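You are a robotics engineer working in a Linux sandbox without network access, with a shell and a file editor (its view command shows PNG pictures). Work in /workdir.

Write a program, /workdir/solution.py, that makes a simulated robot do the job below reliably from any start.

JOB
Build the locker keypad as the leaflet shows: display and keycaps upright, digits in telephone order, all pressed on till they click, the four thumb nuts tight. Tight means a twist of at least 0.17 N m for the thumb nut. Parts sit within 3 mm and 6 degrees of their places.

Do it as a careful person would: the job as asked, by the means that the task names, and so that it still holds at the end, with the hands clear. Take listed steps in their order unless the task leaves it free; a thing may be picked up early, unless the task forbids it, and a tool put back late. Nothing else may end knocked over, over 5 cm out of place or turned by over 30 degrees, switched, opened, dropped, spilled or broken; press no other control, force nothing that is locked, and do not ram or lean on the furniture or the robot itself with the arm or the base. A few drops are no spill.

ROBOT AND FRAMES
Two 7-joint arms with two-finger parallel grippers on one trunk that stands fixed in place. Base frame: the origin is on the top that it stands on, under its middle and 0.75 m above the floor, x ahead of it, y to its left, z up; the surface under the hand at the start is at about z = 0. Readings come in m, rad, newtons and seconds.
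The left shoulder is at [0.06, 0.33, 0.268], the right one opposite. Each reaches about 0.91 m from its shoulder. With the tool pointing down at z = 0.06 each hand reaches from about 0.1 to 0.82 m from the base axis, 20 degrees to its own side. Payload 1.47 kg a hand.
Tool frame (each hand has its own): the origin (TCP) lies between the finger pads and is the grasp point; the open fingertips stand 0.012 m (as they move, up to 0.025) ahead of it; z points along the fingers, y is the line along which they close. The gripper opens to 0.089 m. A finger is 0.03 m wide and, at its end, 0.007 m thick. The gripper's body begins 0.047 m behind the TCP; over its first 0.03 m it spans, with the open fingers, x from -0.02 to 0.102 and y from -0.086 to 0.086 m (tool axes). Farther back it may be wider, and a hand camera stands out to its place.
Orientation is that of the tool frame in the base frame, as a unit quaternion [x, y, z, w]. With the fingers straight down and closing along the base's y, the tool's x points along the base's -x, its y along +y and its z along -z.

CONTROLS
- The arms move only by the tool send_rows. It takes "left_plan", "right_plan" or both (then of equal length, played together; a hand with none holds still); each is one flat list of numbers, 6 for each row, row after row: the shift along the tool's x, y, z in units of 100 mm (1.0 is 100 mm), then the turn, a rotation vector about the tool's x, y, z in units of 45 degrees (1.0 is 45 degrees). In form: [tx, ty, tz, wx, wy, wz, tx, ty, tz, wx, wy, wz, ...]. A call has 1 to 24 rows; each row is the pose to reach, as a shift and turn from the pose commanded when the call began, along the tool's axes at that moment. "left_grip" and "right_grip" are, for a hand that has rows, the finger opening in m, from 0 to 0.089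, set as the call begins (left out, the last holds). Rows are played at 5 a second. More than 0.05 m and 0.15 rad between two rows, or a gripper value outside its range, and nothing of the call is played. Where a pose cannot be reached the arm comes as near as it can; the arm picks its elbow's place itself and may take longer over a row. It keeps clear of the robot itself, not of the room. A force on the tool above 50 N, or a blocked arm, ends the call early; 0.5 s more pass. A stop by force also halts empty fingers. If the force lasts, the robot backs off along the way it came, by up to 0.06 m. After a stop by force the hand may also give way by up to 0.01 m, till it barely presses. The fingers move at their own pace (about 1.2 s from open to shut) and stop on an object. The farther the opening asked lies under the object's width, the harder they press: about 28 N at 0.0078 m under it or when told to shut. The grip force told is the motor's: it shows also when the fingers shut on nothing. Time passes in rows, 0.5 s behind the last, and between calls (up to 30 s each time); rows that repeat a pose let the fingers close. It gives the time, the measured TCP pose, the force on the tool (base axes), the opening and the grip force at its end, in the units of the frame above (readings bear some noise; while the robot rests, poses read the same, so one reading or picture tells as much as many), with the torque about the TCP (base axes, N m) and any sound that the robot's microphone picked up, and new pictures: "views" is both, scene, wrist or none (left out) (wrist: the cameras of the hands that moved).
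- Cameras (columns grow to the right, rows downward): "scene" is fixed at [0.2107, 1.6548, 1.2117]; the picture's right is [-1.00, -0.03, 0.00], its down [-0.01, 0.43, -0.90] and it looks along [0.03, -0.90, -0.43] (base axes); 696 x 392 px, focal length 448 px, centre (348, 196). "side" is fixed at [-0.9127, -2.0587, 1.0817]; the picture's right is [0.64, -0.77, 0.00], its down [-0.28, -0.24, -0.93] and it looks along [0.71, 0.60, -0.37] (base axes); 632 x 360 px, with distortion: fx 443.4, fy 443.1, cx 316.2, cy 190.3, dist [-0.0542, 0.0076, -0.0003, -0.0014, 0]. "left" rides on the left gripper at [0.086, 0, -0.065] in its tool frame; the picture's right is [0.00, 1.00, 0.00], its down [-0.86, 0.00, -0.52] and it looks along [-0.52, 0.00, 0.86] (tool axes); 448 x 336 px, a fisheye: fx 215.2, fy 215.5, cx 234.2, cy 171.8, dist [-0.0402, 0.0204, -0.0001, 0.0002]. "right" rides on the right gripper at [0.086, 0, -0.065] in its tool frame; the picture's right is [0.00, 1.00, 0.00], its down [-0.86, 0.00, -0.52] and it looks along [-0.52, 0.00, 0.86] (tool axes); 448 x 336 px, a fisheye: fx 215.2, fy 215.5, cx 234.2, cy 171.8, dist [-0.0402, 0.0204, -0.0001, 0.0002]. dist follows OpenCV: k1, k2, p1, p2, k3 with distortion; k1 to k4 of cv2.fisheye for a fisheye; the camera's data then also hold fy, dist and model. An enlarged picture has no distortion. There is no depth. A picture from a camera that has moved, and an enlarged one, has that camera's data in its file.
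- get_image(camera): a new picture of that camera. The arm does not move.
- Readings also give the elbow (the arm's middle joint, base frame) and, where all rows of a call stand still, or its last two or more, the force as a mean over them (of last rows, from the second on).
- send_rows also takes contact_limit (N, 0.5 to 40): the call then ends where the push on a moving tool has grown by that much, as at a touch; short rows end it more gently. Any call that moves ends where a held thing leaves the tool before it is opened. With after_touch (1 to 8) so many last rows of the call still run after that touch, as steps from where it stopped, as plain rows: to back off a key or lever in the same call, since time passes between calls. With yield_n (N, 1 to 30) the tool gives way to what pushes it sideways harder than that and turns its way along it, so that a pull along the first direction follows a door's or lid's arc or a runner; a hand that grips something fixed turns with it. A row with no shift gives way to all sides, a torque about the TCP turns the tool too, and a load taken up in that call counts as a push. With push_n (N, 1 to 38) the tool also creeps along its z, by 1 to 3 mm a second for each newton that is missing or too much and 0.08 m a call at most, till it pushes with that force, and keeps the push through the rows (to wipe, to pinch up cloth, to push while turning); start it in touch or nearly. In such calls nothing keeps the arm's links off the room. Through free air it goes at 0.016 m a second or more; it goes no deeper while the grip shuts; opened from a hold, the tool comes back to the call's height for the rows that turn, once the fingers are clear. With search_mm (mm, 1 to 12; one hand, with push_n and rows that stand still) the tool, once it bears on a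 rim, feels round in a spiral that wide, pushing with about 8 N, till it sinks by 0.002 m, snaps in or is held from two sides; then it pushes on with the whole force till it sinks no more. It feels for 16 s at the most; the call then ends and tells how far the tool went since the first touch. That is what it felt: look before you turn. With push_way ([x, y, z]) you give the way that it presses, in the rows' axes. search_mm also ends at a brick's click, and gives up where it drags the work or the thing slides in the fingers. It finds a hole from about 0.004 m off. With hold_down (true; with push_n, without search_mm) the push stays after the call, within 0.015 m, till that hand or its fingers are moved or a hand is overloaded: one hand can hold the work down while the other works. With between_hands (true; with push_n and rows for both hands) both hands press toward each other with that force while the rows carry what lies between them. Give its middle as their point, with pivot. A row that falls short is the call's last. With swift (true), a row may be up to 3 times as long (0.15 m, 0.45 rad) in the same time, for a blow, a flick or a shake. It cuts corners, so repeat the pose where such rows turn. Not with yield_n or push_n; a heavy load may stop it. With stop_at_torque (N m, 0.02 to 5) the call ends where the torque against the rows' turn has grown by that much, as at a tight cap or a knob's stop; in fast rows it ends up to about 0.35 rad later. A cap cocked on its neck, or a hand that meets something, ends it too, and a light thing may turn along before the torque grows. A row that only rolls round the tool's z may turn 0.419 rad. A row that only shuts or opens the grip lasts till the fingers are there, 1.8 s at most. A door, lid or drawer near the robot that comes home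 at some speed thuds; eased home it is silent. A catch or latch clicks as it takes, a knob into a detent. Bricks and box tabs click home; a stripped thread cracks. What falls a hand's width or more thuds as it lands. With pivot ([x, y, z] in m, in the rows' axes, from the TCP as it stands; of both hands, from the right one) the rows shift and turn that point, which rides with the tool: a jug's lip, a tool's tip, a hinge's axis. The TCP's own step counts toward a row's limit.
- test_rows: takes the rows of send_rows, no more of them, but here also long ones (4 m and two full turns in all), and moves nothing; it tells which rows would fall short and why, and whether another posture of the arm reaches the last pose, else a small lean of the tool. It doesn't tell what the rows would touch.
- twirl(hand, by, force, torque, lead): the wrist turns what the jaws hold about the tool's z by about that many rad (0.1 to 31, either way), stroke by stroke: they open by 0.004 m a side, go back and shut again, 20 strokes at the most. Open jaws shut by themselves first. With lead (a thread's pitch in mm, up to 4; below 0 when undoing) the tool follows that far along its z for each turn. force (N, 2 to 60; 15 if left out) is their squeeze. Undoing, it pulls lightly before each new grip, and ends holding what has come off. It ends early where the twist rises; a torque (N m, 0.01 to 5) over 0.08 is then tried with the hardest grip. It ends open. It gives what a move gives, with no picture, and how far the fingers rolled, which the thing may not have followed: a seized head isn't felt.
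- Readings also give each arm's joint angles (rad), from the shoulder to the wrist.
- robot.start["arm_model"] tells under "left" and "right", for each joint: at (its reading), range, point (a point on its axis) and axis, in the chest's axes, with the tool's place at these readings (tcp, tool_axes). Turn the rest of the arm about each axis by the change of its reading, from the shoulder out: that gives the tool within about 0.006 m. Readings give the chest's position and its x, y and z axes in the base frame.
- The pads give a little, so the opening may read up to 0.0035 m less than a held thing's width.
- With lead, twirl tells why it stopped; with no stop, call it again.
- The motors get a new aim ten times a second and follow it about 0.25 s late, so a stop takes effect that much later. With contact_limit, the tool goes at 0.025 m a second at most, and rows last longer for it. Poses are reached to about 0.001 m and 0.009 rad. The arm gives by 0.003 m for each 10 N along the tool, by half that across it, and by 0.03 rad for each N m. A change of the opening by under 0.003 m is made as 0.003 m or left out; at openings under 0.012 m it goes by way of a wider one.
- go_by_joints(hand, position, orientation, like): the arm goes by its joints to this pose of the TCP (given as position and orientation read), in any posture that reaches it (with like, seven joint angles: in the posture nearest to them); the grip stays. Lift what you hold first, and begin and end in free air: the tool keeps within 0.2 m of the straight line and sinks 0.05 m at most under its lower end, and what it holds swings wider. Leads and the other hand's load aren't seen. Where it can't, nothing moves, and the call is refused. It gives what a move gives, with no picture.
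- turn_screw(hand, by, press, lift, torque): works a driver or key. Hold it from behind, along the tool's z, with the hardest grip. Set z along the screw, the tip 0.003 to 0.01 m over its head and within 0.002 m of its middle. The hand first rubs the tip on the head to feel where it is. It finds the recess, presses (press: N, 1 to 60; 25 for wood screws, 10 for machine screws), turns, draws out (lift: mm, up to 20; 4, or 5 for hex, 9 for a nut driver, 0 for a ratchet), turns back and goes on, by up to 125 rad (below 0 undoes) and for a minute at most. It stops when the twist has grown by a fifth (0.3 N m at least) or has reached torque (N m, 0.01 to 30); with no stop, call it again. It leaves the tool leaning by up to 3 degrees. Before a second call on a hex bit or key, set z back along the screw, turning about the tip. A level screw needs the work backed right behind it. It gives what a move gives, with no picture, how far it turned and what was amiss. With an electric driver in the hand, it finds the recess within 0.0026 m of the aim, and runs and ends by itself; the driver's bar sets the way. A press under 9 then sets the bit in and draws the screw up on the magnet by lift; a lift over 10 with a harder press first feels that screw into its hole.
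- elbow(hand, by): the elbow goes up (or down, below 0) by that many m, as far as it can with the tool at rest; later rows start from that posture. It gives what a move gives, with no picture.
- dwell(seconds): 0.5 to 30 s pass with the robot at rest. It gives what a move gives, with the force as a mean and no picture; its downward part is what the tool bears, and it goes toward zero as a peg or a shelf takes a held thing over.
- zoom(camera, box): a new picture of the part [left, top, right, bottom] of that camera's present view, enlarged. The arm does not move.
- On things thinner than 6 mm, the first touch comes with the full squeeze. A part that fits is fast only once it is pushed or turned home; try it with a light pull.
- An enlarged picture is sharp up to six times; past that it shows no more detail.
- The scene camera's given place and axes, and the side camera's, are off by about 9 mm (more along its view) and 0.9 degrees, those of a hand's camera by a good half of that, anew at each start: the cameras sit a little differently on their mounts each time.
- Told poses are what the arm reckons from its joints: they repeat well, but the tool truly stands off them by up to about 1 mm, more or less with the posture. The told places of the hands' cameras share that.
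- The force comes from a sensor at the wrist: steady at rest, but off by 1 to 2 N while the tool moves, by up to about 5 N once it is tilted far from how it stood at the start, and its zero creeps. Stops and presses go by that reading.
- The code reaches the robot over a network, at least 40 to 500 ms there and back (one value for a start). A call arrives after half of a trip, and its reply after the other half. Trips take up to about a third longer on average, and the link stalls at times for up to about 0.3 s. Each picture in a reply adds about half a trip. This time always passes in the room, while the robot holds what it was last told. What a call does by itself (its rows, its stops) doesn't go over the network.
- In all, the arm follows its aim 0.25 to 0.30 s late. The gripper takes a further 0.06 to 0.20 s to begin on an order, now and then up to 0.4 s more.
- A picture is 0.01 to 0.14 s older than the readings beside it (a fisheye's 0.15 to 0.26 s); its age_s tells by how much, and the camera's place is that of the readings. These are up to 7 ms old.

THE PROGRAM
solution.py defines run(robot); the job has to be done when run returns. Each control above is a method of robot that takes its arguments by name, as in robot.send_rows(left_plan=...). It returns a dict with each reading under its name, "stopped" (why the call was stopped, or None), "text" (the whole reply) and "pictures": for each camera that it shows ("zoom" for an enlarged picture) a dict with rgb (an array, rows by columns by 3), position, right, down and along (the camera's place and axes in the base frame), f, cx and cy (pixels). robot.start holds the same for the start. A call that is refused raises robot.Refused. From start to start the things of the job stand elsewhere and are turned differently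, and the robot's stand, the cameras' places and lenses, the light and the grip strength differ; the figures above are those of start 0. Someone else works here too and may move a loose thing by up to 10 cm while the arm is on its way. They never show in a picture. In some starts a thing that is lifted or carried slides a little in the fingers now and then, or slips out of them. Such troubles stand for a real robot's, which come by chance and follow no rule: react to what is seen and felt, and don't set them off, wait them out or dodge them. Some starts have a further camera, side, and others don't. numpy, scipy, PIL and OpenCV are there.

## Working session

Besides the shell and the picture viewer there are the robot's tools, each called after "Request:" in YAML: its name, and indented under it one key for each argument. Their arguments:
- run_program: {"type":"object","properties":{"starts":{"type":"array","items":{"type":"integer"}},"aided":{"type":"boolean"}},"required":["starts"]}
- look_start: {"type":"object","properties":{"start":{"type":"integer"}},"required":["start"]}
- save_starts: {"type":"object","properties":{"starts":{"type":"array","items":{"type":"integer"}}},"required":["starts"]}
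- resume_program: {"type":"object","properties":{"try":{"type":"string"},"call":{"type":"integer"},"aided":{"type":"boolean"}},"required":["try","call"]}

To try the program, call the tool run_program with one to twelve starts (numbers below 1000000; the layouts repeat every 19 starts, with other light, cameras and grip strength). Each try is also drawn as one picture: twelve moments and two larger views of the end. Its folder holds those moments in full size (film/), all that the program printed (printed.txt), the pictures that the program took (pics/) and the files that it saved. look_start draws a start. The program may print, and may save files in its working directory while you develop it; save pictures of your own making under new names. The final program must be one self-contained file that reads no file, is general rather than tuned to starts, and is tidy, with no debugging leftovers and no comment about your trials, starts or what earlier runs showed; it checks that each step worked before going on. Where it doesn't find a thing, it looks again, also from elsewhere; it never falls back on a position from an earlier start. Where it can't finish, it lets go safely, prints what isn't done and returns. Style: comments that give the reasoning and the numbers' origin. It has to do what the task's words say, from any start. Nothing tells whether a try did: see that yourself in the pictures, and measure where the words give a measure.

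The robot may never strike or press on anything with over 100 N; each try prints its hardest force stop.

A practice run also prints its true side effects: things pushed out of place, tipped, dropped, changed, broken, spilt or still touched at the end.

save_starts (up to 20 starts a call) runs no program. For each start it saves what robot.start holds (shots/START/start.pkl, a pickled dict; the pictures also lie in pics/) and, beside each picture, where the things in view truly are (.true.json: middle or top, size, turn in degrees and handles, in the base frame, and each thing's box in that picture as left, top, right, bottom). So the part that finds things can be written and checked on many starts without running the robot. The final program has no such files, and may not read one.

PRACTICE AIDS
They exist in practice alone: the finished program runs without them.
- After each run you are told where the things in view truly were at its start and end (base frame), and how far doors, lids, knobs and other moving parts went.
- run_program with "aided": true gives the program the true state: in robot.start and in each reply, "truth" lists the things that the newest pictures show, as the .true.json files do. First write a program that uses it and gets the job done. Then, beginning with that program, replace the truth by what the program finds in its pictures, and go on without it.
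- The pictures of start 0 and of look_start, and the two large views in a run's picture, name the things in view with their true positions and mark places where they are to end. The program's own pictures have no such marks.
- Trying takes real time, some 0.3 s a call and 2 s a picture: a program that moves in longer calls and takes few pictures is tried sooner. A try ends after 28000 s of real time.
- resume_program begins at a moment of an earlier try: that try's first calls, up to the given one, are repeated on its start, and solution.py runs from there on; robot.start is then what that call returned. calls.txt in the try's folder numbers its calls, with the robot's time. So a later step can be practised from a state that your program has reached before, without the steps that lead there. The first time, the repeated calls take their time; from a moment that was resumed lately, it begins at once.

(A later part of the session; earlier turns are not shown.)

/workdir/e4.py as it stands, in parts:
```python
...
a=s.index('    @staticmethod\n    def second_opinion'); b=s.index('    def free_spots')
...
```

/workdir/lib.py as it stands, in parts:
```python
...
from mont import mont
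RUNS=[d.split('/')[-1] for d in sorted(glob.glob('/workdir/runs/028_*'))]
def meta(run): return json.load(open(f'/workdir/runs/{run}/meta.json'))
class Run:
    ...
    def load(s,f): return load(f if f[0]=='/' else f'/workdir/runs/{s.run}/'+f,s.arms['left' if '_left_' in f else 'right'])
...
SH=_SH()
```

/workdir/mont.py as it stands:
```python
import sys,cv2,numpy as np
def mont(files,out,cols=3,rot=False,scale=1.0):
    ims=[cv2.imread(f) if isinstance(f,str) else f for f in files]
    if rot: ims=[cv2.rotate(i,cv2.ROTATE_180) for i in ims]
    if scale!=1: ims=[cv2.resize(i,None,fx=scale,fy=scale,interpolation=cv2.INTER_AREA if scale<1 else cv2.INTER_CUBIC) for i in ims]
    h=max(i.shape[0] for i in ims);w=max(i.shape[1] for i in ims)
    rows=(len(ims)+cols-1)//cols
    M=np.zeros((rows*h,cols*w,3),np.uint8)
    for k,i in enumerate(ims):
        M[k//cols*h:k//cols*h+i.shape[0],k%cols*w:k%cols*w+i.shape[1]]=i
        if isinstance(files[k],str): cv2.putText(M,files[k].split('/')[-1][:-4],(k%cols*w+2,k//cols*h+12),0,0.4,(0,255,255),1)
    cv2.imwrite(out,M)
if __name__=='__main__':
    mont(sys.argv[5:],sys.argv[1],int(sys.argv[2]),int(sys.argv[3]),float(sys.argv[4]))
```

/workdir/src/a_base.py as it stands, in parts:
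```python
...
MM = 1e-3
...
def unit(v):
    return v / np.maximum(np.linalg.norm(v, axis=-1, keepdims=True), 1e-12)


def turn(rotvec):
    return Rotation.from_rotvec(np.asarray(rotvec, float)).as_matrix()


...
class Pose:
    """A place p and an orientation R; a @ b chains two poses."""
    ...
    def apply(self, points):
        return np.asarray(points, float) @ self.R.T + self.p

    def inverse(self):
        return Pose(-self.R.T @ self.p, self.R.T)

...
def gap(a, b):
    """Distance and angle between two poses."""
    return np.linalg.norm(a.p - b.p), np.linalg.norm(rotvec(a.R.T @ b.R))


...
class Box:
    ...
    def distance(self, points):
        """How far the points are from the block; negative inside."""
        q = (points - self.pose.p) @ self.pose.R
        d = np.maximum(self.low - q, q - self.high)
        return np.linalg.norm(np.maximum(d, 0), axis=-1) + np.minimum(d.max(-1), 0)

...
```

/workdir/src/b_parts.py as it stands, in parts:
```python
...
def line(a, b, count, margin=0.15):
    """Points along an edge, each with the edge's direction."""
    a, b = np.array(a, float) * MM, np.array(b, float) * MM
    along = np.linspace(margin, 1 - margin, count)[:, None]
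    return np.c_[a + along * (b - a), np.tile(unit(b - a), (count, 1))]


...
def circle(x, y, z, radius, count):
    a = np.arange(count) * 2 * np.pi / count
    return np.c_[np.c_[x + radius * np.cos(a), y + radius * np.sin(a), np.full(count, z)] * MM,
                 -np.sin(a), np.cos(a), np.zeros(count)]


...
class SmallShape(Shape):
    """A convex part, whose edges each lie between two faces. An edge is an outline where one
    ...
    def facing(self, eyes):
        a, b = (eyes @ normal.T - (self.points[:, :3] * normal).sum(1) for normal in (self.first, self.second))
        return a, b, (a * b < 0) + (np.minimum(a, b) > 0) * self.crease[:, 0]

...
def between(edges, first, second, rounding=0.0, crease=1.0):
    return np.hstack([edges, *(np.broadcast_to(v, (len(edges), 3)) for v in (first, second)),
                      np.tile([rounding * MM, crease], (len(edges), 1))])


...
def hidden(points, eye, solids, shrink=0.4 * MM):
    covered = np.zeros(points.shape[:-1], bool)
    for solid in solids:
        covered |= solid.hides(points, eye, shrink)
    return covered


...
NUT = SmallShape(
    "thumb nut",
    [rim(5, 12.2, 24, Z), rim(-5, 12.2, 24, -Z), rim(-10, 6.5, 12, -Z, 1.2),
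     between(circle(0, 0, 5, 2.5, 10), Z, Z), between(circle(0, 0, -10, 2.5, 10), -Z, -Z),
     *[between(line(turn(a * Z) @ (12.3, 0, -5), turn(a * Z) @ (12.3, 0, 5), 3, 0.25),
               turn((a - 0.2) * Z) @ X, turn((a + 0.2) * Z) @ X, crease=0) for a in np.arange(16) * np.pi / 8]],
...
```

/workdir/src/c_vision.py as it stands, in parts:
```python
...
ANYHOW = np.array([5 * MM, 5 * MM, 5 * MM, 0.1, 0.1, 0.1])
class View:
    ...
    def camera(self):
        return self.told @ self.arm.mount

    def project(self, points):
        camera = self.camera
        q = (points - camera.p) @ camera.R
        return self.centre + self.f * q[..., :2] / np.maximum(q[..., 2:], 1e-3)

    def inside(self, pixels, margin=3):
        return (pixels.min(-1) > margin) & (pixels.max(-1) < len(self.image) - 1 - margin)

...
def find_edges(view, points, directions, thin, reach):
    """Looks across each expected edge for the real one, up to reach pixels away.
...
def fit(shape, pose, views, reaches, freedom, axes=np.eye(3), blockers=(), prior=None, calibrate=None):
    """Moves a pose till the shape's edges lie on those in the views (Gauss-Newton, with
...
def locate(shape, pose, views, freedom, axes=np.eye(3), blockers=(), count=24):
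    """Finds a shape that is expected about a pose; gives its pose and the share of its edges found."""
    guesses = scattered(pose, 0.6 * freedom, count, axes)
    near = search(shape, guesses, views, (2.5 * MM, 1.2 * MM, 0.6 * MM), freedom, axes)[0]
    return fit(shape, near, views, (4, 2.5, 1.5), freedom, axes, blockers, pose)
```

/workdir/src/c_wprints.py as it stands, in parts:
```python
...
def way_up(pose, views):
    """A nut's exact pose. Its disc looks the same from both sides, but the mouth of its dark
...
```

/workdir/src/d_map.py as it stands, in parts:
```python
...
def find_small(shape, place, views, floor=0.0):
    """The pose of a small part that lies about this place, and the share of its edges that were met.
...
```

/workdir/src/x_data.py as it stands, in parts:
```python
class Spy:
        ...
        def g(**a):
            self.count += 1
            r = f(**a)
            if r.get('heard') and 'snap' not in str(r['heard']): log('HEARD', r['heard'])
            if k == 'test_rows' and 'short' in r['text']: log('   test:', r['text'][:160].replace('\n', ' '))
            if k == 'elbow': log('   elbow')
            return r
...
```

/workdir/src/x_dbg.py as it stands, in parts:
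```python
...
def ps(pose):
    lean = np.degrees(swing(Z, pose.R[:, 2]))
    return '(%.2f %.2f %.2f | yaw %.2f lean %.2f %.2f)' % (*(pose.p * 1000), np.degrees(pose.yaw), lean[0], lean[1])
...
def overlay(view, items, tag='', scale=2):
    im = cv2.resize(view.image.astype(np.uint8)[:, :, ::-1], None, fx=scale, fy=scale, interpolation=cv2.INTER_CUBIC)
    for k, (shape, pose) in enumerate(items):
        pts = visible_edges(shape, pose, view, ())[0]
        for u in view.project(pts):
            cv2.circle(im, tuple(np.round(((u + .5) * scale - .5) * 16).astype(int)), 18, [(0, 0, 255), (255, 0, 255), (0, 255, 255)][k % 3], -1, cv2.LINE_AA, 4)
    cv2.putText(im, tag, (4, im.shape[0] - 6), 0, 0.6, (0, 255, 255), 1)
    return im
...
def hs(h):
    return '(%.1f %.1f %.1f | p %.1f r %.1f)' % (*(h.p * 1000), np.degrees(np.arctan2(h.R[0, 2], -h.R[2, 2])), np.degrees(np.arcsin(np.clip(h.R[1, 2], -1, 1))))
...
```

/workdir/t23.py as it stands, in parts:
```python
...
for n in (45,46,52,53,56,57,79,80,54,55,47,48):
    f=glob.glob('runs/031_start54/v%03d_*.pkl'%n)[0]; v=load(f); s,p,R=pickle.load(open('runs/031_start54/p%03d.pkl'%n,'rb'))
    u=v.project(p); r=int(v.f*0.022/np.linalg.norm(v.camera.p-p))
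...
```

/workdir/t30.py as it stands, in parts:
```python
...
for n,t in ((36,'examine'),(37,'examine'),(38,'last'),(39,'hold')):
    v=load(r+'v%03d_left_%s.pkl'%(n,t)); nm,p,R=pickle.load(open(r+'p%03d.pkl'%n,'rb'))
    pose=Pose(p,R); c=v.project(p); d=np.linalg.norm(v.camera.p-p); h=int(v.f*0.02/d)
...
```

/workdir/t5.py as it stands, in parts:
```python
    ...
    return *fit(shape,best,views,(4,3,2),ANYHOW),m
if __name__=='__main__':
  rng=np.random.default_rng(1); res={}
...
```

```bash
cd /workdir/runs && for a in "38 320 420" "34 215 380" "45 815 900" "54 195 260" "2 600 640"; do set -- $a; echo "=== $1"; sed 's/np.float64//g' 034_start$1/log.txt | grep -v '^roll' | awk -v a=$2 -v b=$3 '/^\[/{n=substr($1,2)+0} n>=a && n<=b' | grep -v -E 'grips|stud|elbow|CHECK' | cut -c1-170; done
```

```text
=== 38
[323 638 1485] turned 37.95728027205875
[324 640 1487] ===== thumb nut left (186.12 448.96 16.00 | yaw -39.83 lean 0.00 0.00)
[330 648 1498] examine thumb nut (183.07 448.94 4.73 | yaw -24.64 lean -47.17 -172.86) 0.74 2
[330 648 1498]    way up [(2.81), (1.07)] [(0.87), (0.75)]
[332 657 1512] grip (175.92 464.58 27.18 | yaw 114.26 lean 109.40 49.31) lean 60 hold (-11.0 -0.0 26.1 | p -120.0 r 0.0) 0.0411 strain 0
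[333 657 1513] last look (183.06 448.90 4.53 | yaw -96.82 lean -140.43 -112.59) 0.84
[336 662 1519] gripped 0.024 [ 0.26 -0.21  0.2 ]
[338 664 1523] hold (-10.7 -0.0 26.3 | p -120.0 r 0.0) -> (-11.6 0.3 27.1 | p -120.5 r -0.4) 0.87
[338 664 1523]    way up [(1.73), (0.95)] [(0.89), (0.76)]
[341 671 1537] set down (438.67 369.27 42.33 | yaw 60.00 lean -129.90 75.00) lean 30 part (450.20 389.88 24.61 | yaw 179.62 lean -78.06 45.76) drop 0.2694289648515896
[351 684 1557] examine thumb nut (445.73 389.00 23.29 | yaw 67.60 lean -77.45 45.82) 0.62 2
[351 684 1558]    way up [(0.89), (0.81)] [(0.83), (0.8)]
[353 690 1565] grip (457.53 403.61 41.87 | yaw 48.01 lean 91.61 -60.20) lean 70 hold (-11.0 0.0 23.6 | p -20.0 r 0.0) 0.0399 strain 0
[354 690 1567] last look (446.10 388.81 24.26 | yaw 67.82 lean -77.81 45.56) 0.83
[357 695 1572] gripped 0.0249 [ 0.31 -0.1   0.12]
[359 697 1577] hold (-10.7 0.0 23.7 | p -20.0 r 0.0) -> (-11.0 -0.2 23.5 | p -21.8 r -0.2) 0.89
[359 697 1577]    way up [(1.58), (0.61)] [(0.94), (0.61)]
[361 702 1584] set down (441.65 375.52 42.39 | yaw 60.00 lean -142.89 82.50) lean 15 part (450.20 389.88 22.54 | yaw 59.99 lean -5.83 3.57) drop 0
[371 713 1602] examine thumb nut (450.24 389.81 21.67 | yaw 3.94 lean -0.73 0.13) 0.81 2
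[371 713 1602]    way up [(2.72), (1.77)] [(0.95), (0.71)]
[373 716 1606] grip (450.25 389.81 42.27 | yaw -63.43 lean -0.00 -0.00) lean 0 hold (0.0 0.0 20.6 | p 0.0 r 0.0) 0.0396 strain 0
[374 716 1607] last look (450.23 389.86 21.64 | yaw 4.25 lean -0.00 0.00) 0.94
[377 721 1613] gripped 0.0243 [0.86 0.1  0.44]
[379 723 1617] hold (0.9 0.0 21.1 | p 0.0 r 0.0) -> (1.4 0.3 20.3 | p -4.8 r 0.0) 0.9
[379 723 1617]    way up [(1.52), (0.55)] [(0.9), (0.56)]
[381 725 1620] set down (450.29 389.45 42.40 | yaw 60.00 lean -151.55 87.50) lean 5 part (450.20 389.88 22.03 | yaw 0.00 lean 0.19 -0.13) drop 0
[391 736 1637] examine thumb nut (451.92 391.33 20.98 | yaw 8.87 lean -1.00 0.14) 0.79 2
[391 736 1637]    way up [(2.54), (1.73)] [(0.95), (0.71)]
[393 739 1640] grip (451.92 391.33 41.62 | yaw 135.00 lean 0.00 -0.00) lean 0 hold (0.0 0.0 20.6 | p 0.0 r 0.0) 0.0405 strain 0
[394 739 1642] last look (451.85 391.40 20.89 | yaw 8.86 lean -0.00 -0.00) 0.92
[397 744 1646] gripped 0.0249 [ 0.54 -0.14 -0.22]
[399 746 1651] hold (0.5 0.0 20.4 | p 0.0 r 0.0) -> (2.0 0.4 18.4 | p -4.8 r -0.0) 0.83
[399 746 1651]    way up [(1.45), (0.44)] [(0.9), (0.45)]
[401 747 1655] set down (450.70 390.02 40.48 | yaw 60.00 lean -151.55 87.50) lean 5 part (450.20 389.88 22.02 | yaw 20.00 lean 0.13 -0.07) drop 0
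[411 758 1672] examine thumb nut (451.48 391.43 21.34 | yaw -6.19 lean -0.68 -0.36) 0.82 2
[411 758 1672]    way up [(2.56), (1.79)] [(0.92), (0.72)]
[413 761 1676] grip (451.46 391.43 41.97 | yaw -60.95 lean -0.00 -0.00) lean 0 hold (0.0 0.0 20.6 | p 0.0 r 0.0) 0.0399 strain 0
[414 761 1677] last look (451.38 391.54 21.41 | yaw -6.35 lean -0.00 0.00) 0.94
[417 766 1683] gripped 0.0249 [ 0.61 -0.79  0.07]
[419 768 1687] hold (0.6 0.0 20.7 | p 0.0 r 0.0) -> (1.6 0.1 19.3 | p -4.6 r -0.2) 0.74
[419 768 1687]    way up [(1.35), (0.5)] [(0.77), (0.51)]
=== 34
[220 406 1003] examine thumb nut (189.48 316.52 12.57 | yaw -167.82 lean 0.22 -39.25) 0.67 2
[220 406 1003]    way up [(1.59), (0.63)] [(0.87), (0.62)]
[223 419 1024] grip (186.95 308.42 39.61 | yaw 87.21 lean -124.23 -84.84) lean 30 hold (11.0 0.0 26.1 | p -60.0 r 0.0) 0.04 strain 0.009
[224 419 1026] last look (189.46 316.60 11.80 | yaw -167.93 lean 0.15 -39.13) 0.64
[227 424 1033] gripped 0.0239 [-0.22  0.15 -0.01]
[229 426 1040]    hold? (11.0 -0.4 25.3 | p -52.9 r -0.7) 0.63
[229 426 1041] hold (10.8 0.0 26.1 | p -60.0 r 0.0) -> (10.7 -0.4 25.7 | p -53.0 r -1.3) 0.78
[229 426 1041]    way up [(0.81), (0.66)] [(0.8), (0.66)]
[231 431 1050] set down (418.50 144.49 49.87 | yaw -150.00 lean 70.00 -121.24) lean 40 part (411.13 140.66 23.34 | yaw -110.08 lean 5.34 -11.94) drop 0
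[241 444 1074] examine thumb nut (414.60 141.44 21.74 | yaw 16.89 lean -1.39 -6.87) 0.78 2
[241 444 1074]    way up [(1.97), (1.16)] [(0.96), (0.69)]
[243 447 1078] grip (414.58 141.46 42.35 | yaw -90.00 lean 0.00 0.00) lean 0 hold (0.0 0.0 20.6 | p 0.0 r 0.0) 0.04 strain 0
[244 447 1079] last look (414.19 141.48 21.39 | yaw 16.98 lean -0.00 -0.01) 0.84
[247 452 1087] gripped 0.0248 [-0.05 -0.61 -0.12]
[249 454 1093] hold (-0.1 0.0 20.5 | p 0.0 r 0.0) -> (-0.1 -0.8 20.2 | p -3.4 r -0.0) 0.77
[249 454 1093]    way up [(1.64), (0.45)] [(0.9), (0.47)]
[252 458 1104] hold (-0.1 -0.8 20.2 | p -3.4 r -0.0) -> (0.1 -0.7 19.8 | p -3.5 r -0.4) 0.87
[254 458 1108] keypad (360.76 -68.05 11.97 | yaw 1.63 lean 0.00 0.00) 0.72
[256 462 1113]    rel (0.14 -0.22 15.03 | yaw -0.04 lean -0.25 0.07) [-0.4, 0.2, -0.4] 0
[257 464 1118]    rel (0.70 -0.84 11.13 | yaw 0.07 lean -0.45 -0.23) [-0.5, 0.2, 0.6] 0
[258 470 1133]    rel (0.19 1.75 5.12 | yaw -0.02 lean -0.97 0.05) [0.0, -0.7, 0.6] 0
[258 470 1133]    rel (0.19 1.75 5.12 | yaw -0.02 lean -0.97 0.05) [0.0, -0.7, 0.6] 0
twirl t 578.1 left [ 499.  -128.6   69.5] F [-0.52, 0.13, 0.68] M [-0.05, -0.09, 0.01] open 0.036 gf 0.0 STOP the twist at the wrist rose to the torque asked for {'finger
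[290 578 1406] turned 37.90595451398276
[291 580 1409] ===== thumb nut left (170.74 377.10 9.52 | yaw 9.40 lean -1.94 2.80)
[297 587 1420] examine thumb nut (171.38 376.91 8.47 | yaw 7.56 lean 7.34 1.09) 0.69 2
[297 587 1420]    way up [(1.88), (0.84)] [(0.65), (0.48)]
[300 594 1429] grip (172.10 376.72 31.76 | yaw 167.54 lean -32.37 -146.47) lean 30 hold (11.0 0.0 20.6 | p -30.0 r 0.0) 0.04 strain 0.006
[301 594 1431] last look (171.37 377.05 9.58 | yaw 7.54 lean 0.00 0.01) 0.63
[304 599 1436] gripped 0.0 [-0.41  0.39 -0.16]
[304 599 1436] TROUBLE the thumb nut is not rightly in the fingers 
Looking anew, as the thumb nut is not rightly in the fingers.
[327 622 1475] find big keypad (360.61 -66.14 11.89 | yaw 1.56 lean -0.00 0.00) 0.7
[327 622 1484] survey (201.37 -69.57 11.99 | yaw 0.06 lean 0.02 0.00) [('k', [528.0, -319.0]), ('k', [548.0, -517.0]), ('k', [186.0, -488.0]), ('k', [189.0, -278.0]), ('k
[327 622 1484] ===== thumb nut left (223.61 445.13 16.00 | yaw 15.09 lean 0.00 0.00)
[333 643 1506] examine thumb nut (222.28 445.56 8.23 | yaw 11.30 lean 5.63 5.23) 0.66 2
[333 643 1506]    way up [(1.52), (1.53)] [(0.56), (0.53)]
[335 652 1519] grip (221.98 463.84 26.52 | yaw 91.24 lean 109.97 2.38) lean 70 hold (-11.0 0.0 23.6 | p -110.0 r 0.0) 0.04 strain 0
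[336 652 1521] last look (222.73 445.13 9.05 | yaw 103.92 lean -96.49 -151.95) 0.54
[339 658 1527] gripped 0.0239 [ 0.28 -0.42  0.26]
[341 660 1532]    hold? (-11.1 -0.7 23.9 | p -116.7 r 0.2) 0.59
[341 660 1532] hold (-10.7 0.0 23.9 | p -110.0 r 0.0) -> (-11.1 -0.7 23.9 | p -116.7 r 0.2) 0.59
[341 660 1532]    way up [(2.12), (1.38)] [(0.66), (0.66)]
[343 665 1542] set down (440.21 323.63 42.16 | yaw 60.00 lean -134.23 77.50) lean 25 part (450.91 340.70 25.13 | yaw -39.82 lean -79.56 45.62) drop 0.869120565766518
[353 677 1562] examine thumb nut (454.23 339.98 24.22 | yaw -116.64 lean 77.34 -44.51) 0.62 2
[353 677 1562]    way up [(0.94), (0.71)] [(0.74), (0.7)]
[355 682 1569] grip (447.57 328.30 44.63 | yaw 60.29 lean -139.70 79.71) lean 19 hold (-6.0 0.0 23.6 | p 70.0 r 0.0) 0.04 strain 0
[356 682 1571] last look (454.09 340.02 24.16 | yaw -116.33 lean 77.40 -44.25) 0.82
[359 687 1577] gripped 0.0248 [0.02 0.31 0.09]
[361 689 1581] hold (-6.0 0.0 23.7 | p 70.0 r 0.0) -> (-7.5 -0.1 24.6 | p 71.0 r -0.2) 0.88
[361 689 1581]    way up [(1.09), (0.66)] [(0.94), (0.53)]
[364 695 1590] set down (460.38 337.30 39.63 | yaw 60.00 lean 99.59 -57.50) lean 65 part (450.93 320.70 22.48 | yaw -119.99 lean 5.29 -2.86) drop 0
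[374 708 1609] examine thumb nut (450.98 320.66 21.52 | yaw 10.51 lean -1.67 0.78) 0.78 2
[374 708 1609]    way up [(2.34), (1.69)] [(0.93), (0.65)]
[376 710 1612] grip (450.98 320.66 42.15 | yaw 0.00 lean -0.00 -0.00) lean 0 hold (0.0 0.0 20.6 | p 0.0 r 0.0) 0.04 strain 0
[377 710 1613] last look (450.99 320.76 21.12 | yaw 10.50 lean -0.01 0.01) 0.84
[380 715 1618] gripped 0.0248 [0.37 0.18 0.06]
=== 45
[817 1283 2205] find big keypad (362.57 -21.53 11.17 | yaw 0.12 lean -0.00 -0.00) 0.71
[817 1283 2217] survey (200.10 -20.61 12.00 | yaw 0.02 lean -0.00 -0.00) [('k', [186.0, -225.0]), ('k', [536.0, -468.0]), ('k', [422.0, -488.0]), ('k', [184.0, -378.0]), 
[817 1283 2217] ===== thumb nut left (189.28 319.24 16.00 | yaw 40.77 lean 0.00 0.00)
[823 1304 2232] examine thumb nut (186.48 317.69 4.07 | yaw -20.41 lean -34.08 -175.50) 0.63 2
[823 1304 2232]    way up [(2.4), (0.94)] [(0.78), (0.63)]
[825 1328 2265] grip (189.97 317.52 31.99 | yaw 178.54 lean -3.81 -149.95) lean 30 hold (11.0 -0.0 26.1 | p 150.0 r 0.0) 0.04 strain 0
[826 1328 2266] last look (186.83 318.03 4.91 | yaw 24.64 lean 36.17 -176.32) 0.73
[829 1335 2271] gripped 0.0248 [-0.27 -0.14 -0.58]
[831 1337 2278] hold (10.7 -0.0 25.5 | p 150.0 r 0.0) -> (9.0 0.1 27.0 | p 150.8 r -0.1) 0.84
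[831 1337 2278]    way up [(1.31), (0.73)] [(0.84), (0.78)]
[833 1342 2285] set down (413.32 149.53 46.14 | yaw 180.00 lean -0.00 -155.00) lean 25 part (410.04 149.46 17.83 | yaw 2.10 lean -3.27 175.77) drop 0
[843 1357 2306] examine thumb nut (412.87 149.54 17.88 | yaw -0.45 lean -0.22 -5.82) 0.74 2
[843 1357 2306]    way up [(1.48), (1.72)] [(0.85), (0.76)]
[845 1387 2358] grip (409.95 166.42 40.32 | yaw 99.64 lean 118.30 20.10) lean 60 hold (-11.0 -0.0 26.1 | p -120.0 r 0.0) 0.0396 strain 0
[846 1387 2360] last look (412.70 149.39 17.68 | yaw 58.30 lean -157.46 -87.18) 0.73
[849 1393 2367] gripped 0.0238 [-0.57  0.1   1.27]
[850 1395 2369] TROUBLE the left arm was stopped in row 3 (left hand): the held thing left the tool; the commanded pose is now the measured one 
Looking anew, as the left arm was stopped in row 3 (left hand): the held thing left the tool; the commanded pose is now the measured one.
[875 1424 2418] find big keypad (362.95 -21.73 11.17 | yaw 0.06 lean -0.01 -0.00) 0.7
[875 1424 2425] survey (200.10 -20.61 12.00 | yaw 0.02 lean -0.00 -0.00) [('k', [422.0, -489.0]), ('k', [536.0, -469.0]), ('k', [188.0, -225.0]), ('k', [184.0, -378.0]), 
[875 1424 2425] ===== thumb nut left (163.44 220.22 16.00 | yaw 8.62 lean 0.00 0.00)
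[881 1446 2448] examine thumb nut (161.04 220.43 9.94 | yaw 0.83 lean -1.52 -0.49) 0.72 2
[881 1446 2448]    way up [(2.2), (1.07)] [(0.65), (0.43)]
[884 1454 2458] grip (165.17 213.45 32.08 | yaw 120.91 lean -137.27 -82.20) lean 20 hold (-0.0 -0.0 23.6 | p -20.0 r 0.0) 0.04 strain 0
[885 1454 2459] last look (161.14 220.57 9.76 | yaw 0.91 lean -0.01 -0.00) 0.81
[888 1461 2466] gripped 0.0248 [-0.31 -0.2  -0.38]
[890 1463 2472] hold (-0.3 -0.0 23.2 | p -20.0 r 0.0) -> (-0.6 0.5 23.1 | p -21.6 r 0.1) 0.85
[890 1463 2472]    way up [(1.6), (0.49)] [(0.88), (0.49)]
[892 1467 2478] set down (330.50 120.98 43.70 | yaw 90.00 lean -160.00 0.00) lean 20 part (330.05 129.44 22.19 | yaw -30.00 lean -1.63 -0.05) drop 0
=== 54
[200 312 682] examine thumb nut (209.13 667.07 4.11 | yaw 8.31 lean -0.49 0.06) 0.65 2
[200 312 682]    way up [(1.47), (2.5)] [(0.67), (0.81)]
[202 326 711] grip (192.08 664.42 26.69 | yaw -171.57 lean -17.58 118.70) lean 60 hold (-11.0 0.0 26.1 | p -120.0 r 0.0) 0.04 strain 0
[203 326 712] last look (209.27 666.78 4.80 | yaw 76.16 lean -133.14 -121.13) 0.9
[206 332 720] gripped 0.0244 [-0.55  0.31  0.07]
[208 334 726] hold (-11.6 0.0 26.2 | p -120.0 r 0.0) -> (-11.1 -0.1 27.0 | p -123.3 r 0.1) 0.72
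[208 334 726]    way up [(0.92), (0.7)] [(0.79), (0.76)]
[212 344 750] set down (350.21 567.32 42.33 | yaw 90.00 lean -150.00 0.00) lean 30 part (350.32 590.44 24.46 | yaw 90.10 lean -93.32 -0.24) drop 0.6985875801744784
[222 358 772] examine thumb nut (353.70 589.17 23.68 | yaw 88.47 lean -88.09 -1.45) 0.55 2
[222 358 773]    way up [(0.98), (0.64)] [(0.82), (0.71)]
[224 365 783] grip (353.32 606.61 43.38 | yaw 91.22 lean 131.84 2.81) lean 48 hold (-3.0 0.0 26.1 | p -40.0 r 0.0) 0.04 strain 0
[225 365 785] last look (353.55 589.00 24.08 | yaw 88.69 lean -88.11 -2.01) 0.75
[228 370 791] gripped 0.0248 [0.12 0.43 0.21]
[230 373 796] hold (-2.9 0.0 26.3 | p -40.0 r 0.0) -> (-2.5 -0.3 26.7 | p -41.4 r -1.7) 1.0
[230 373 796]    way up [(1.0), (0.78)] [(1.0), (0.78)]
[232 377 804] set down (369.98 573.18 43.04 | yaw 90.00 lean -145.00 0.00) lean 35 part (370.32 590.51 22.64 | yaw 89.88 lean -6.39 1.72) drop 0
[242 391 830] examine thumb nut (370.83 589.59 21.88 | yaw -4.31 lean -1.69 -4.28) 0.79 2
[242 391 830]    way up [(2.44), (1.51)] [(0.95), (0.77)]
[244 395 835] grip (370.85 589.57 42.54 | yaw 63.43 lean -0.00 0.00) lean 0 hold (0.0 0.0 20.6 | p 0.0 r 0.0) 0.0396 strain 0
[245 395 836] last look (370.57 589.62 21.78 | yaw -4.45 lean -0.00 -0.00) 0.76
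[248 400 844] gripped 0.024 [ 1.08 -0.23  0.3 ]
[250 402 850] hold (1.1 0.0 20.9 | p 0.0 r 0.0) -> (2.0 -0.4 19.9 | p -4.4 r -0.3) 0.79
[250 402 850]    way up [(1.85), (0.52)] [(0.83), (0.52)]
[252 404 854] set down (369.86 590.60 42.09 | yaw 120.00 lean -151.55 -87.50) lean 5 part (370.32 590.51 22.08 | yaw -0.01 lean 0.33 0.57) drop 0
=== 2
[603 861 1787] turned 37.8436000022729
[604 863 1789] ===== thumb nut left (189.47 300.58 16.00 | yaw 171.90 lean 0.00 0.00)
[610 868 1798] examine thumb nut (188.10 300.43 12.10 | yaw 169.81 lean 2.66 -39.35) 0.67 2
[610 868 1798]    way up [(1.62), (0.62)] [(0.87), (0.6)]
[613 881 1817] grip (185.00 297.15 35.06 | yaw 127.83 lean -75.50 -137.37) lean 23 hold (11.0 0.0 20.6 | p -60.0 r 0.0) 0.0413 strain 0.015
[614 881 1818] last look (187.94 300.54 10.86 | yaw 169.71 lean 2.75 -39.26) 0.75
[617 886 1825] gripped 0.0243 [-0.17 -0.53  0.16]
[619 889 1830] hold (10.8 0.0 20.8 | p -60.0 r 0.0) -> (10.6 0.1 19.7 | p -54.0 r -0.3) 0.96
[619 889 1830]    way up [(0.97), (0.75)] [(0.98), (0.75)]
[621 892 1836] set down (433.49 467.74 45.04 | yaw 150.00 lean -70.00 -121.24) lean 40 part (429.50 469.95 23.11 | yaw 149.98 lean -7.29 -12.01) drop 0.1647801093536197
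[631 905 1856] examine thumb nut (431.73 468.42 21.45 | yaw 1.26 lean -0.54 -2.60) 0.82 2
[631 905 1856]    way up [(2.11), (1.35)] [(0.89), (0.69)]
[633 908 1860] grip (431.73 468.44 42.17 | yaw 180.00 lean 0.00 0.00) lean 0 hold (0.0 0.0 20.6 | p 0.0 r 0.0) 0.0397 strain 0
[634 908 1861] last look (431.54 468.40 21.37 | yaw 1.32 lean -0.00 -0.01) 0.84
[637 913 1867] gripped 0.0243 [-0.46 -0.15  0.01]
[639 915 1872] hold (-0.5 0.0 20.6 | p 0.0 r 0.0) -> (1.1 -0.0 19.6 | p -5.4 r 0.3) 0.75
[639 915 1872]    way up [(1.49), (0.45)] [(0.79), (0.45)]
```

```bash
cd /workdir && cat > zo.py <<'E'
"""zo.py run half_mm n n n ... : zoomed pictures without and with overlay"""
from lib import *
def zoomed(r,n,half=0.02,shape=None,pose=None,size=400):
    f=glob.glob(r+'v%03d_*.pkl'%n)[0]
    v=load(f); nm,p,R=pickle.load(open(r+'p%03d.pkl'%n,'rb'))
    pose=pose or Pose(p,R); c=v.project(pose.p); d=np.linalg.norm(v.camera.p-pose.p); h=v.f*half/d
    s=size/(2*h); out=[]
    for items in ([],[(shape or SH[nm],pose)]):
        im=overlay(v,items,'',s)
        x,y=((c+.5)*s).astype(int); q=size//2
        im=cv2.copyMakeBorder(im,600,600,600,600,cv2.BORDER_CONSTANT)[y+600-q:y+600+q,x+600-q:x+600+q].copy()
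        cv2.putText(im,f.split('/')[-1][:-4],(3,14),0,0.45,(0,255,255),1)
        out.append(im)
    return out
if __name__=='__main__':
    r='/workdir/runs/'+sys.argv[1]+'/'
    ns=[int(a) for a in sys.argv[3:]]
    ims=[zoomed(r,n,float(sys.argv[2])/1000,size=min(400,1600//len(ns))//2*2) for n in ns]
    mont([i[0] for i in ims]+[i[1] for i in ims],'m.png',len(ns))
E
ls runs/034_start34/ | grep -E '^o0[4-7]' | tr '\n' ' '
```

```text
o040_hold.jpg o041_keypad.jpg o042_keypad.jpg o043_examine.jpg o044_examine.jpg o045_last.jpg o046_hold.jpg o047_examine.jpg o048_examine.jpg o049_last.jpg o050_hold.jpg o051_hold.jpg o052_keypad.jpg o053_keypad.jpg o054_examine.jpg o055_examine.jpg o056_last.jpg o057_survey.jpg o058_survey.jpg o059_survey.jpg o060_survey.jpg o061_survey.jpg o062_survey.jpg o063_survey.jpg o064_survey.jpg o065_examine.jpg o066_examine.jpg o067_last.jpg o068_hold.jpg o069_examine.jpg o070_examine.jpg o071_last.jpg o072_hold.jpg o073_examine.jpg o074_examine.jpg o075_last.jpg o076_hold.jpg o077_hold.jpg o078_keypad.jpg o079_keypad.jpg 
```

```bash
cd /workdir && python3 zo.py 034_start34 30 54 55 56 65 66 67 68
```

```text
(no output)
```

View /workdir/m.png

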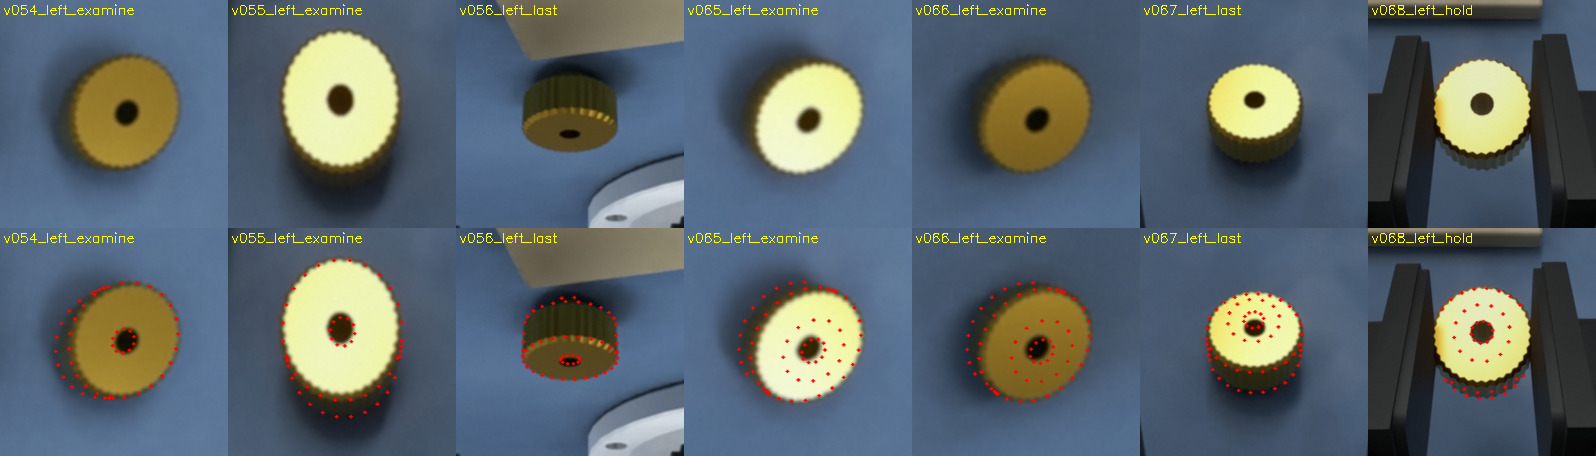

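```bash
cd /workdir && cat > t31.py <<'E'
from lib import *
import re
for run in sorted(glob.glob('/workdir/runs/034_start*')):
    out=[]
    for f in sorted(glob.glob(run+'/p[0-9]*.pkl')):
        nm,p,R=pickle.load(open(f,'rb')); n=int(f[-7:-4])
        if nm=='thumb nut' and R[2,2]<0.9:
            out.append((n,glob.glob(run+'/v%03d_*'%n)[0].split('_')[-1][:4],round(np.degrees(np.arccos(R[2,2])))))
    print(run[-10:],out)
E
python3 t31.py | sed 's/np.float64//g'
```

```text
034_start1 []
034_start2 [(133, 'exam', 39), (134, 'exam', 39), (135, 'last', 39), (136, 'hold', 34)]
034_start3 []/workdir/t31.py:8: RuntimeWarning: invalid value encountered in arccos
  out.append((n,glob.glob(run+'/v%03d_*'%n)[0].split('_')[-1][:4],round(np.degrees(np.arccos(R[2,2])))))
Traceback (most recent call last):
  File "/workdir/t31.py", line 8, in <module>
    out.append((n,glob.glob(run+'/v%03d_*'%n)[0].split('_')[-1][:4],round(np.degrees(np.arccos(R[2,2])))))
                                                                    ~~~~~^^^^^^^^^^^^^^^^^^^^^^^^^^^^^^^
ValueError: cannot convert float NaN to integer
```

```bash
cd /workdir && sed -i 's/np.arccos(R\[2,2\])/np.arccos(np.clip(R[2,2],-1,1))/' t31.py && python3 t31.py | sed 's/np.float64//g'
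```

```text
034_start1 []
034_start2 [(133, 'exam', 39), (134, 'exam', 39), (135, 'last', 39), (136, 'hold', 34)]
034_start3 []
34_start34 [(43, 'exam', 39), (44, 'exam', 39), (45, 'last', 39), (46, 'hold', 32), (65, 'exam', 180), (66, 'exam', 180), (67, 'last', 180), (68, 'hold', 173), (69, 'exam', 89), (70, 'exam', 89), (71, 'last', 89), (72, 'hold', 90)]
34_start38 [(68, 'exam', 180), (69, 'exam', 180), (70, 'last', 180), (71, 'hold', 180), (72, 'exam', 90), (73, 'exam', 90), (74, 'last', 90), (75, 'hold', 92)]
34_start42 []
34_start45 [(192, 'exam', 180), (193, 'exam', 180), (194, 'last', 180), (195, 'hold', 179), (196, 'exam', 180), (197, 'exam', 180), (198, 'last', 180)]
34_start50 []
34_start52 []
34_start54 [(48, 'exam', 180), (49, 'exam', 180), (50, 'last', 180), (51, 'hold', 177), (52, 'exam', 88), (53, 'exam', 88), (54, 'last', 88), (55, 'hold', 90)]
034_start8 []
034_start9 []
```

```bash
cd /workdir && python3 zo.py 034_start38 20 68 70 71 73 74 75 && cp m.png m1.png && python3 zo.py 034_start54 20 49 50 51 53 54 55 && python3 mont.py m2.png 1 0 1 m1.png m.png
```

```text
(no output)
```

View /workdir/m2.png

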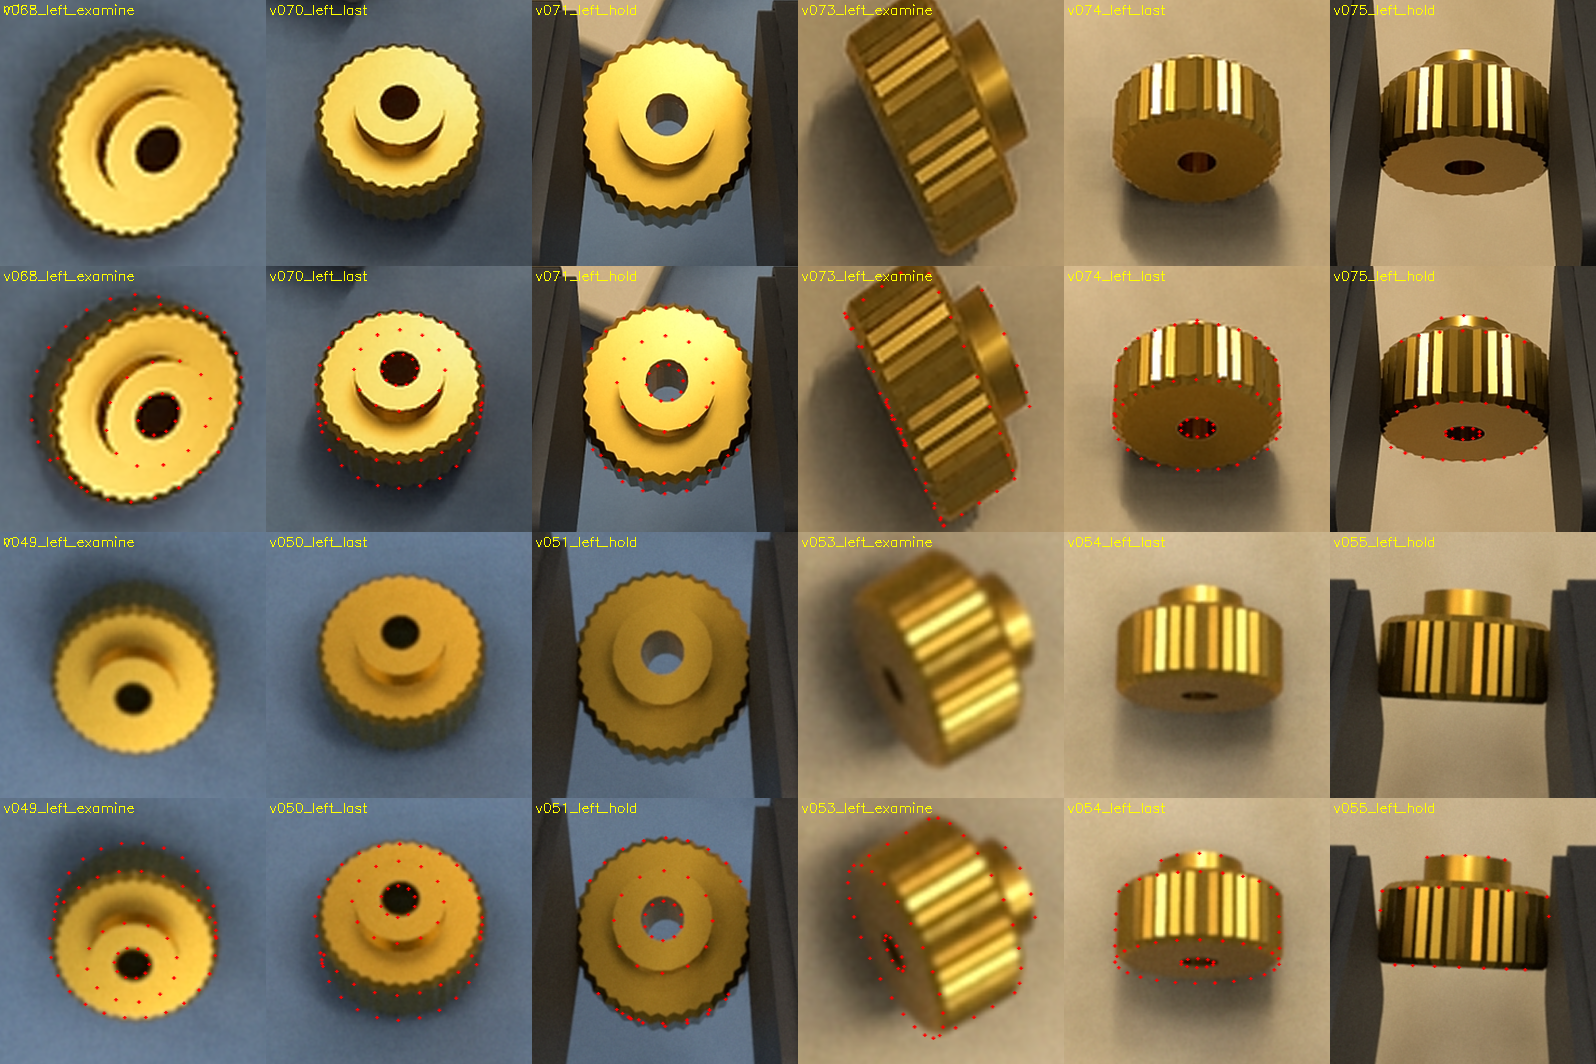

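```bash
cd /workdir && cat > nutsets.py <<'E'
from lib import *
def sets(pattern='034_start*', limit=6):
    """(run, n, kind, views, pose) for nuts: 'table' = examine pair + last look; 'hold'"""
    out=[]
    for run in sorted(glob.glob('/workdir/runs/'+pattern)):
        k=0; cur=[]
        for f in sorted(glob.glob(run+'/p[0-9]*.pkl')):
            nm,p,R=pickle.load(open(f,'rb')); n=int(f[-7:-4])
            if nm!='thumb nut': continue
            vf=glob.glob(run+'/v%03d_*'%n)[0]; tag=vf.split('_')[-1][:4]
            odd=R[2,2]<0.9
            if tag=='exam': cur.append(vf)
            elif tag=='last':
                k+=1
                if k<=limit or odd: out.append((run[-10:],n,'table',cur[-2:]+[vf],Pose(p,R)))
                cur=[]
            elif tag=='hold' and (k<=limit or odd): out.append((run[-10:],n,'hold',[vf],Pose(p,R)))
    return out
E
cat > t32.py <<'E'
from nutsets import *
def model(t):
    H,c,rf,ro,rh,rb,L=t
    def ring(z,r,n,a,b,crease=1.0):
        e=circle(0,0,z,r,n); out=unit(e[:,:3]*[1,1,0])
        return between(e,unit(out*a[0]+Z*a[1]),unit(out*b[0]+Z*b[1]),crease=crease)
    E=[]
    for s in (1,-1):
        E+=[ring(s*H,rf,24,(0,s),(1,s)), ring(s*(H-c),ro,24,(1,s),(1,0),0)]
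    E+=[ring(-H-L,rb,12,(0,-1),(1,-1.2)), ring(H,rh,10,(0,1),(0,1)), ring(-H-L,rh,10,(0,-1),(0,-1))]
    E+=[between(line(turn(a * Z) @ (ro+.1, 0, -H+c), turn(a * Z) @ (ro+.1, 0, H-c), 3, 0.25), turn((a - 0.2) * Z) @ X, turn((a + 0.2) * Z) @ X, crease=0) for a in np.arange(16) * np.pi / 8]
    return SmallShape('thumb nut',E,NUT.solids)
if __name__=='__main__':
    S=[(r,n,k,[load(f) for f in fs],p) for r,n,k,fs,p in sets(limit=3) if not (r=='34_start34' and n in(67,68))]
    print(len(S))
    t=np.array([5.6,1.0,11.3,12.2,2.75,6.3,4.8])
    poses=[s[4] for s in S]
    for it in range(4):
        m=model(t); dm=[(model(t+0.01*np.eye(7)[i]).points[:,:3]-m.points[:,:3])/0.01 for i in range(7)]
        A=np.eye(7)*1.0; b=np.zeros(7); sh=[]
        for i,(r,n,k,views,p0) in enumerate(S):
            level=k=='table' and abs(p0.R[2,2])>0.99
            fr=ANYHOW*[1,1,1,0.001,0.001,0.001] if level else ANYHOW
            if it==0: poses[i]=locate(m,poses[i],views,fr*[.5,.5,.5,1,1,1])[0]
            pose,share=fit(m,poses[i],views,(3,2),fr,prior=p0); poses[i]=pose; sh.append(share)
            if share<0.6: continue
            rows=[];err=[]
            for v in views:
                eye=pose.inverse().apply(v.camera.p); w=m.facing(eye)[2]>0.5
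                P=pose.apply(m.points[w,:3]); D=m.points[w,3:]@pose.R.T
                ok=v.inside(v.project(P))&~hidden(P,v.camera.p,v.fingers)&(np.min([f.distance(P) for f in v.fingers],0)>3*MM)
                px,nn,con=find_edges(v,P,D,np.zeros(len(P),bool),2.5); ok&=con>0
                q=(P-v.camera.p)@v.camera.R
                slope=(np.c_[nn,-(nn*q[:,:2]).sum(1)/q[:,2]]*v.f/q[:,2:])@v.camera.R.T
                e=((v.project(P)-px)*nn).sum(1); wt=np.sqrt(np.minimum(con/10,4)/(1+(e/0.8)**2))*ok
                J=np.c_[np.array([(slope*(d[w]@pose.R.T)).sum(1) for d in dm]).T,slope*1e-3,np.cross(P-pose.p,slope)*0.01]
                rows.append(J*wt[:,None]);err.append(e*wt)
            J=np.vstack(rows);e=np.concatenate(err)
            Hh=J.T@J+np.diag([0]*7+[1e-3]*3+([1e6]*3 if level else [1e-2]*3)); g=J.T@e
            K=Hh[:7,7:]@np.linalg.inv(Hh[7:,7:])
            A+=Hh[:7,:7]-K@Hh[7:,:7]; b+=g[:7]-K@g[7:]
        t=t-np.linalg.solve(A,b); print(it,t,np.sqrt(np.diag(np.linalg.inv(A)))*10,np.mean(sh),np.min(sh))
E
python3 t32.py
```

```text
83
0 [ 5.58  1.14 11.31 12.24  2.75  6.38  4.64] [0.11 0.17 0.04 0.06 0.04 0.22 0.3 ] 0.9622671230104651 0.7472527472527473
1 [ 5.56  1.23 11.31 12.26  2.75  6.41  4.45] [0.11 0.17 0.04 0.06 0.04 0.19 0.29] 0.9662085407698262 0.7579908675799086
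2 [ 5.55  1.27 11.31 12.27  2.74  6.43  4.29] [0.1  0.17 0.04 0.06 0.04 0.19 0.23] 0.9649678242152006 0.7843137254901961
3 [ 5.55  1.3  11.31 12.28  2.74  6.44  4.15] [0.1  0.17 0.04 0.06 0.04 0.19 0.21] 0.9705902213212452 0.8036529680365296
```

```bash
cd /workdir && sed -i 's/t=np.array(\[5.6,1.0,11.3,12.2,2.75,6.3,4.8\])/t=np.array([5.5,1.3,11.3,12.28,2.75,6.5,3.8])/' t32.py && python3 t32.py && cat > t33.py <<'E'
from nutsets import *
S=[(r,n,k,[load(f) for f in fs],p) for r,n,k,fs,p in sets(limit=4)]
for r,n,k,views,p0 in S:
    if k=='table':
        pose,share=find_small(NUT,p0.p,views[:2])
        up=way_up(pose,views[:2])
        print(r,n,'table',ps(p0),'->',ps(up),round(share,2))
    else:
        tool=views[0].tool; fr=np.array([5 * MM, MM, 3 * MM, 0.02, 0.2, 0.02])
        pose,share=locate(NUT,p0,views,fr,tool.R)
        up=way_up(pose,views)
        print(r,n,'hold',hs(tool.inverse()@p0),'->',hs(tool.inverse()@pose),round(share,2), 'FLIP' if gap(up,pose)[1]>1.5 else '')
E
cat sub.py
```

```text
83
0 [ 5.53  1.32 11.31 12.29  2.74  6.47  3.91] [0.1  0.17 0.04 0.06 0.04 0.18 0.19] 0.9718551183390705 0.7945205479452054
1 [ 5.55  1.34 11.31 12.29  2.74  6.45  3.98] [0.1  0.17 0.04 0.06 0.04 0.18 0.17] 0.9714763888921236 0.7945205479452054
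2 [ 5.55  1.35 11.31 12.29  2.74  6.45  4.01] [0.1  0.17 0.04 0.06 0.04 0.18 0.17] 0.9711629592417043 0.8036529680365296
3 [ 5.55  1.35 11.31 12.29  2.74  6.45  4.03] [0.1  0.17 0.04 0.06 0.04 0.18 0.17] 0.9713021818087137 0.8036529680365296
def sub(f,a,b,n=1):
    f='/workdir/'+f
    s=open(f).read(); assert a in s,(f,a); open(f,'w').write(s.replace(a,b) if n==0 else s.replace(a,b,n))
```

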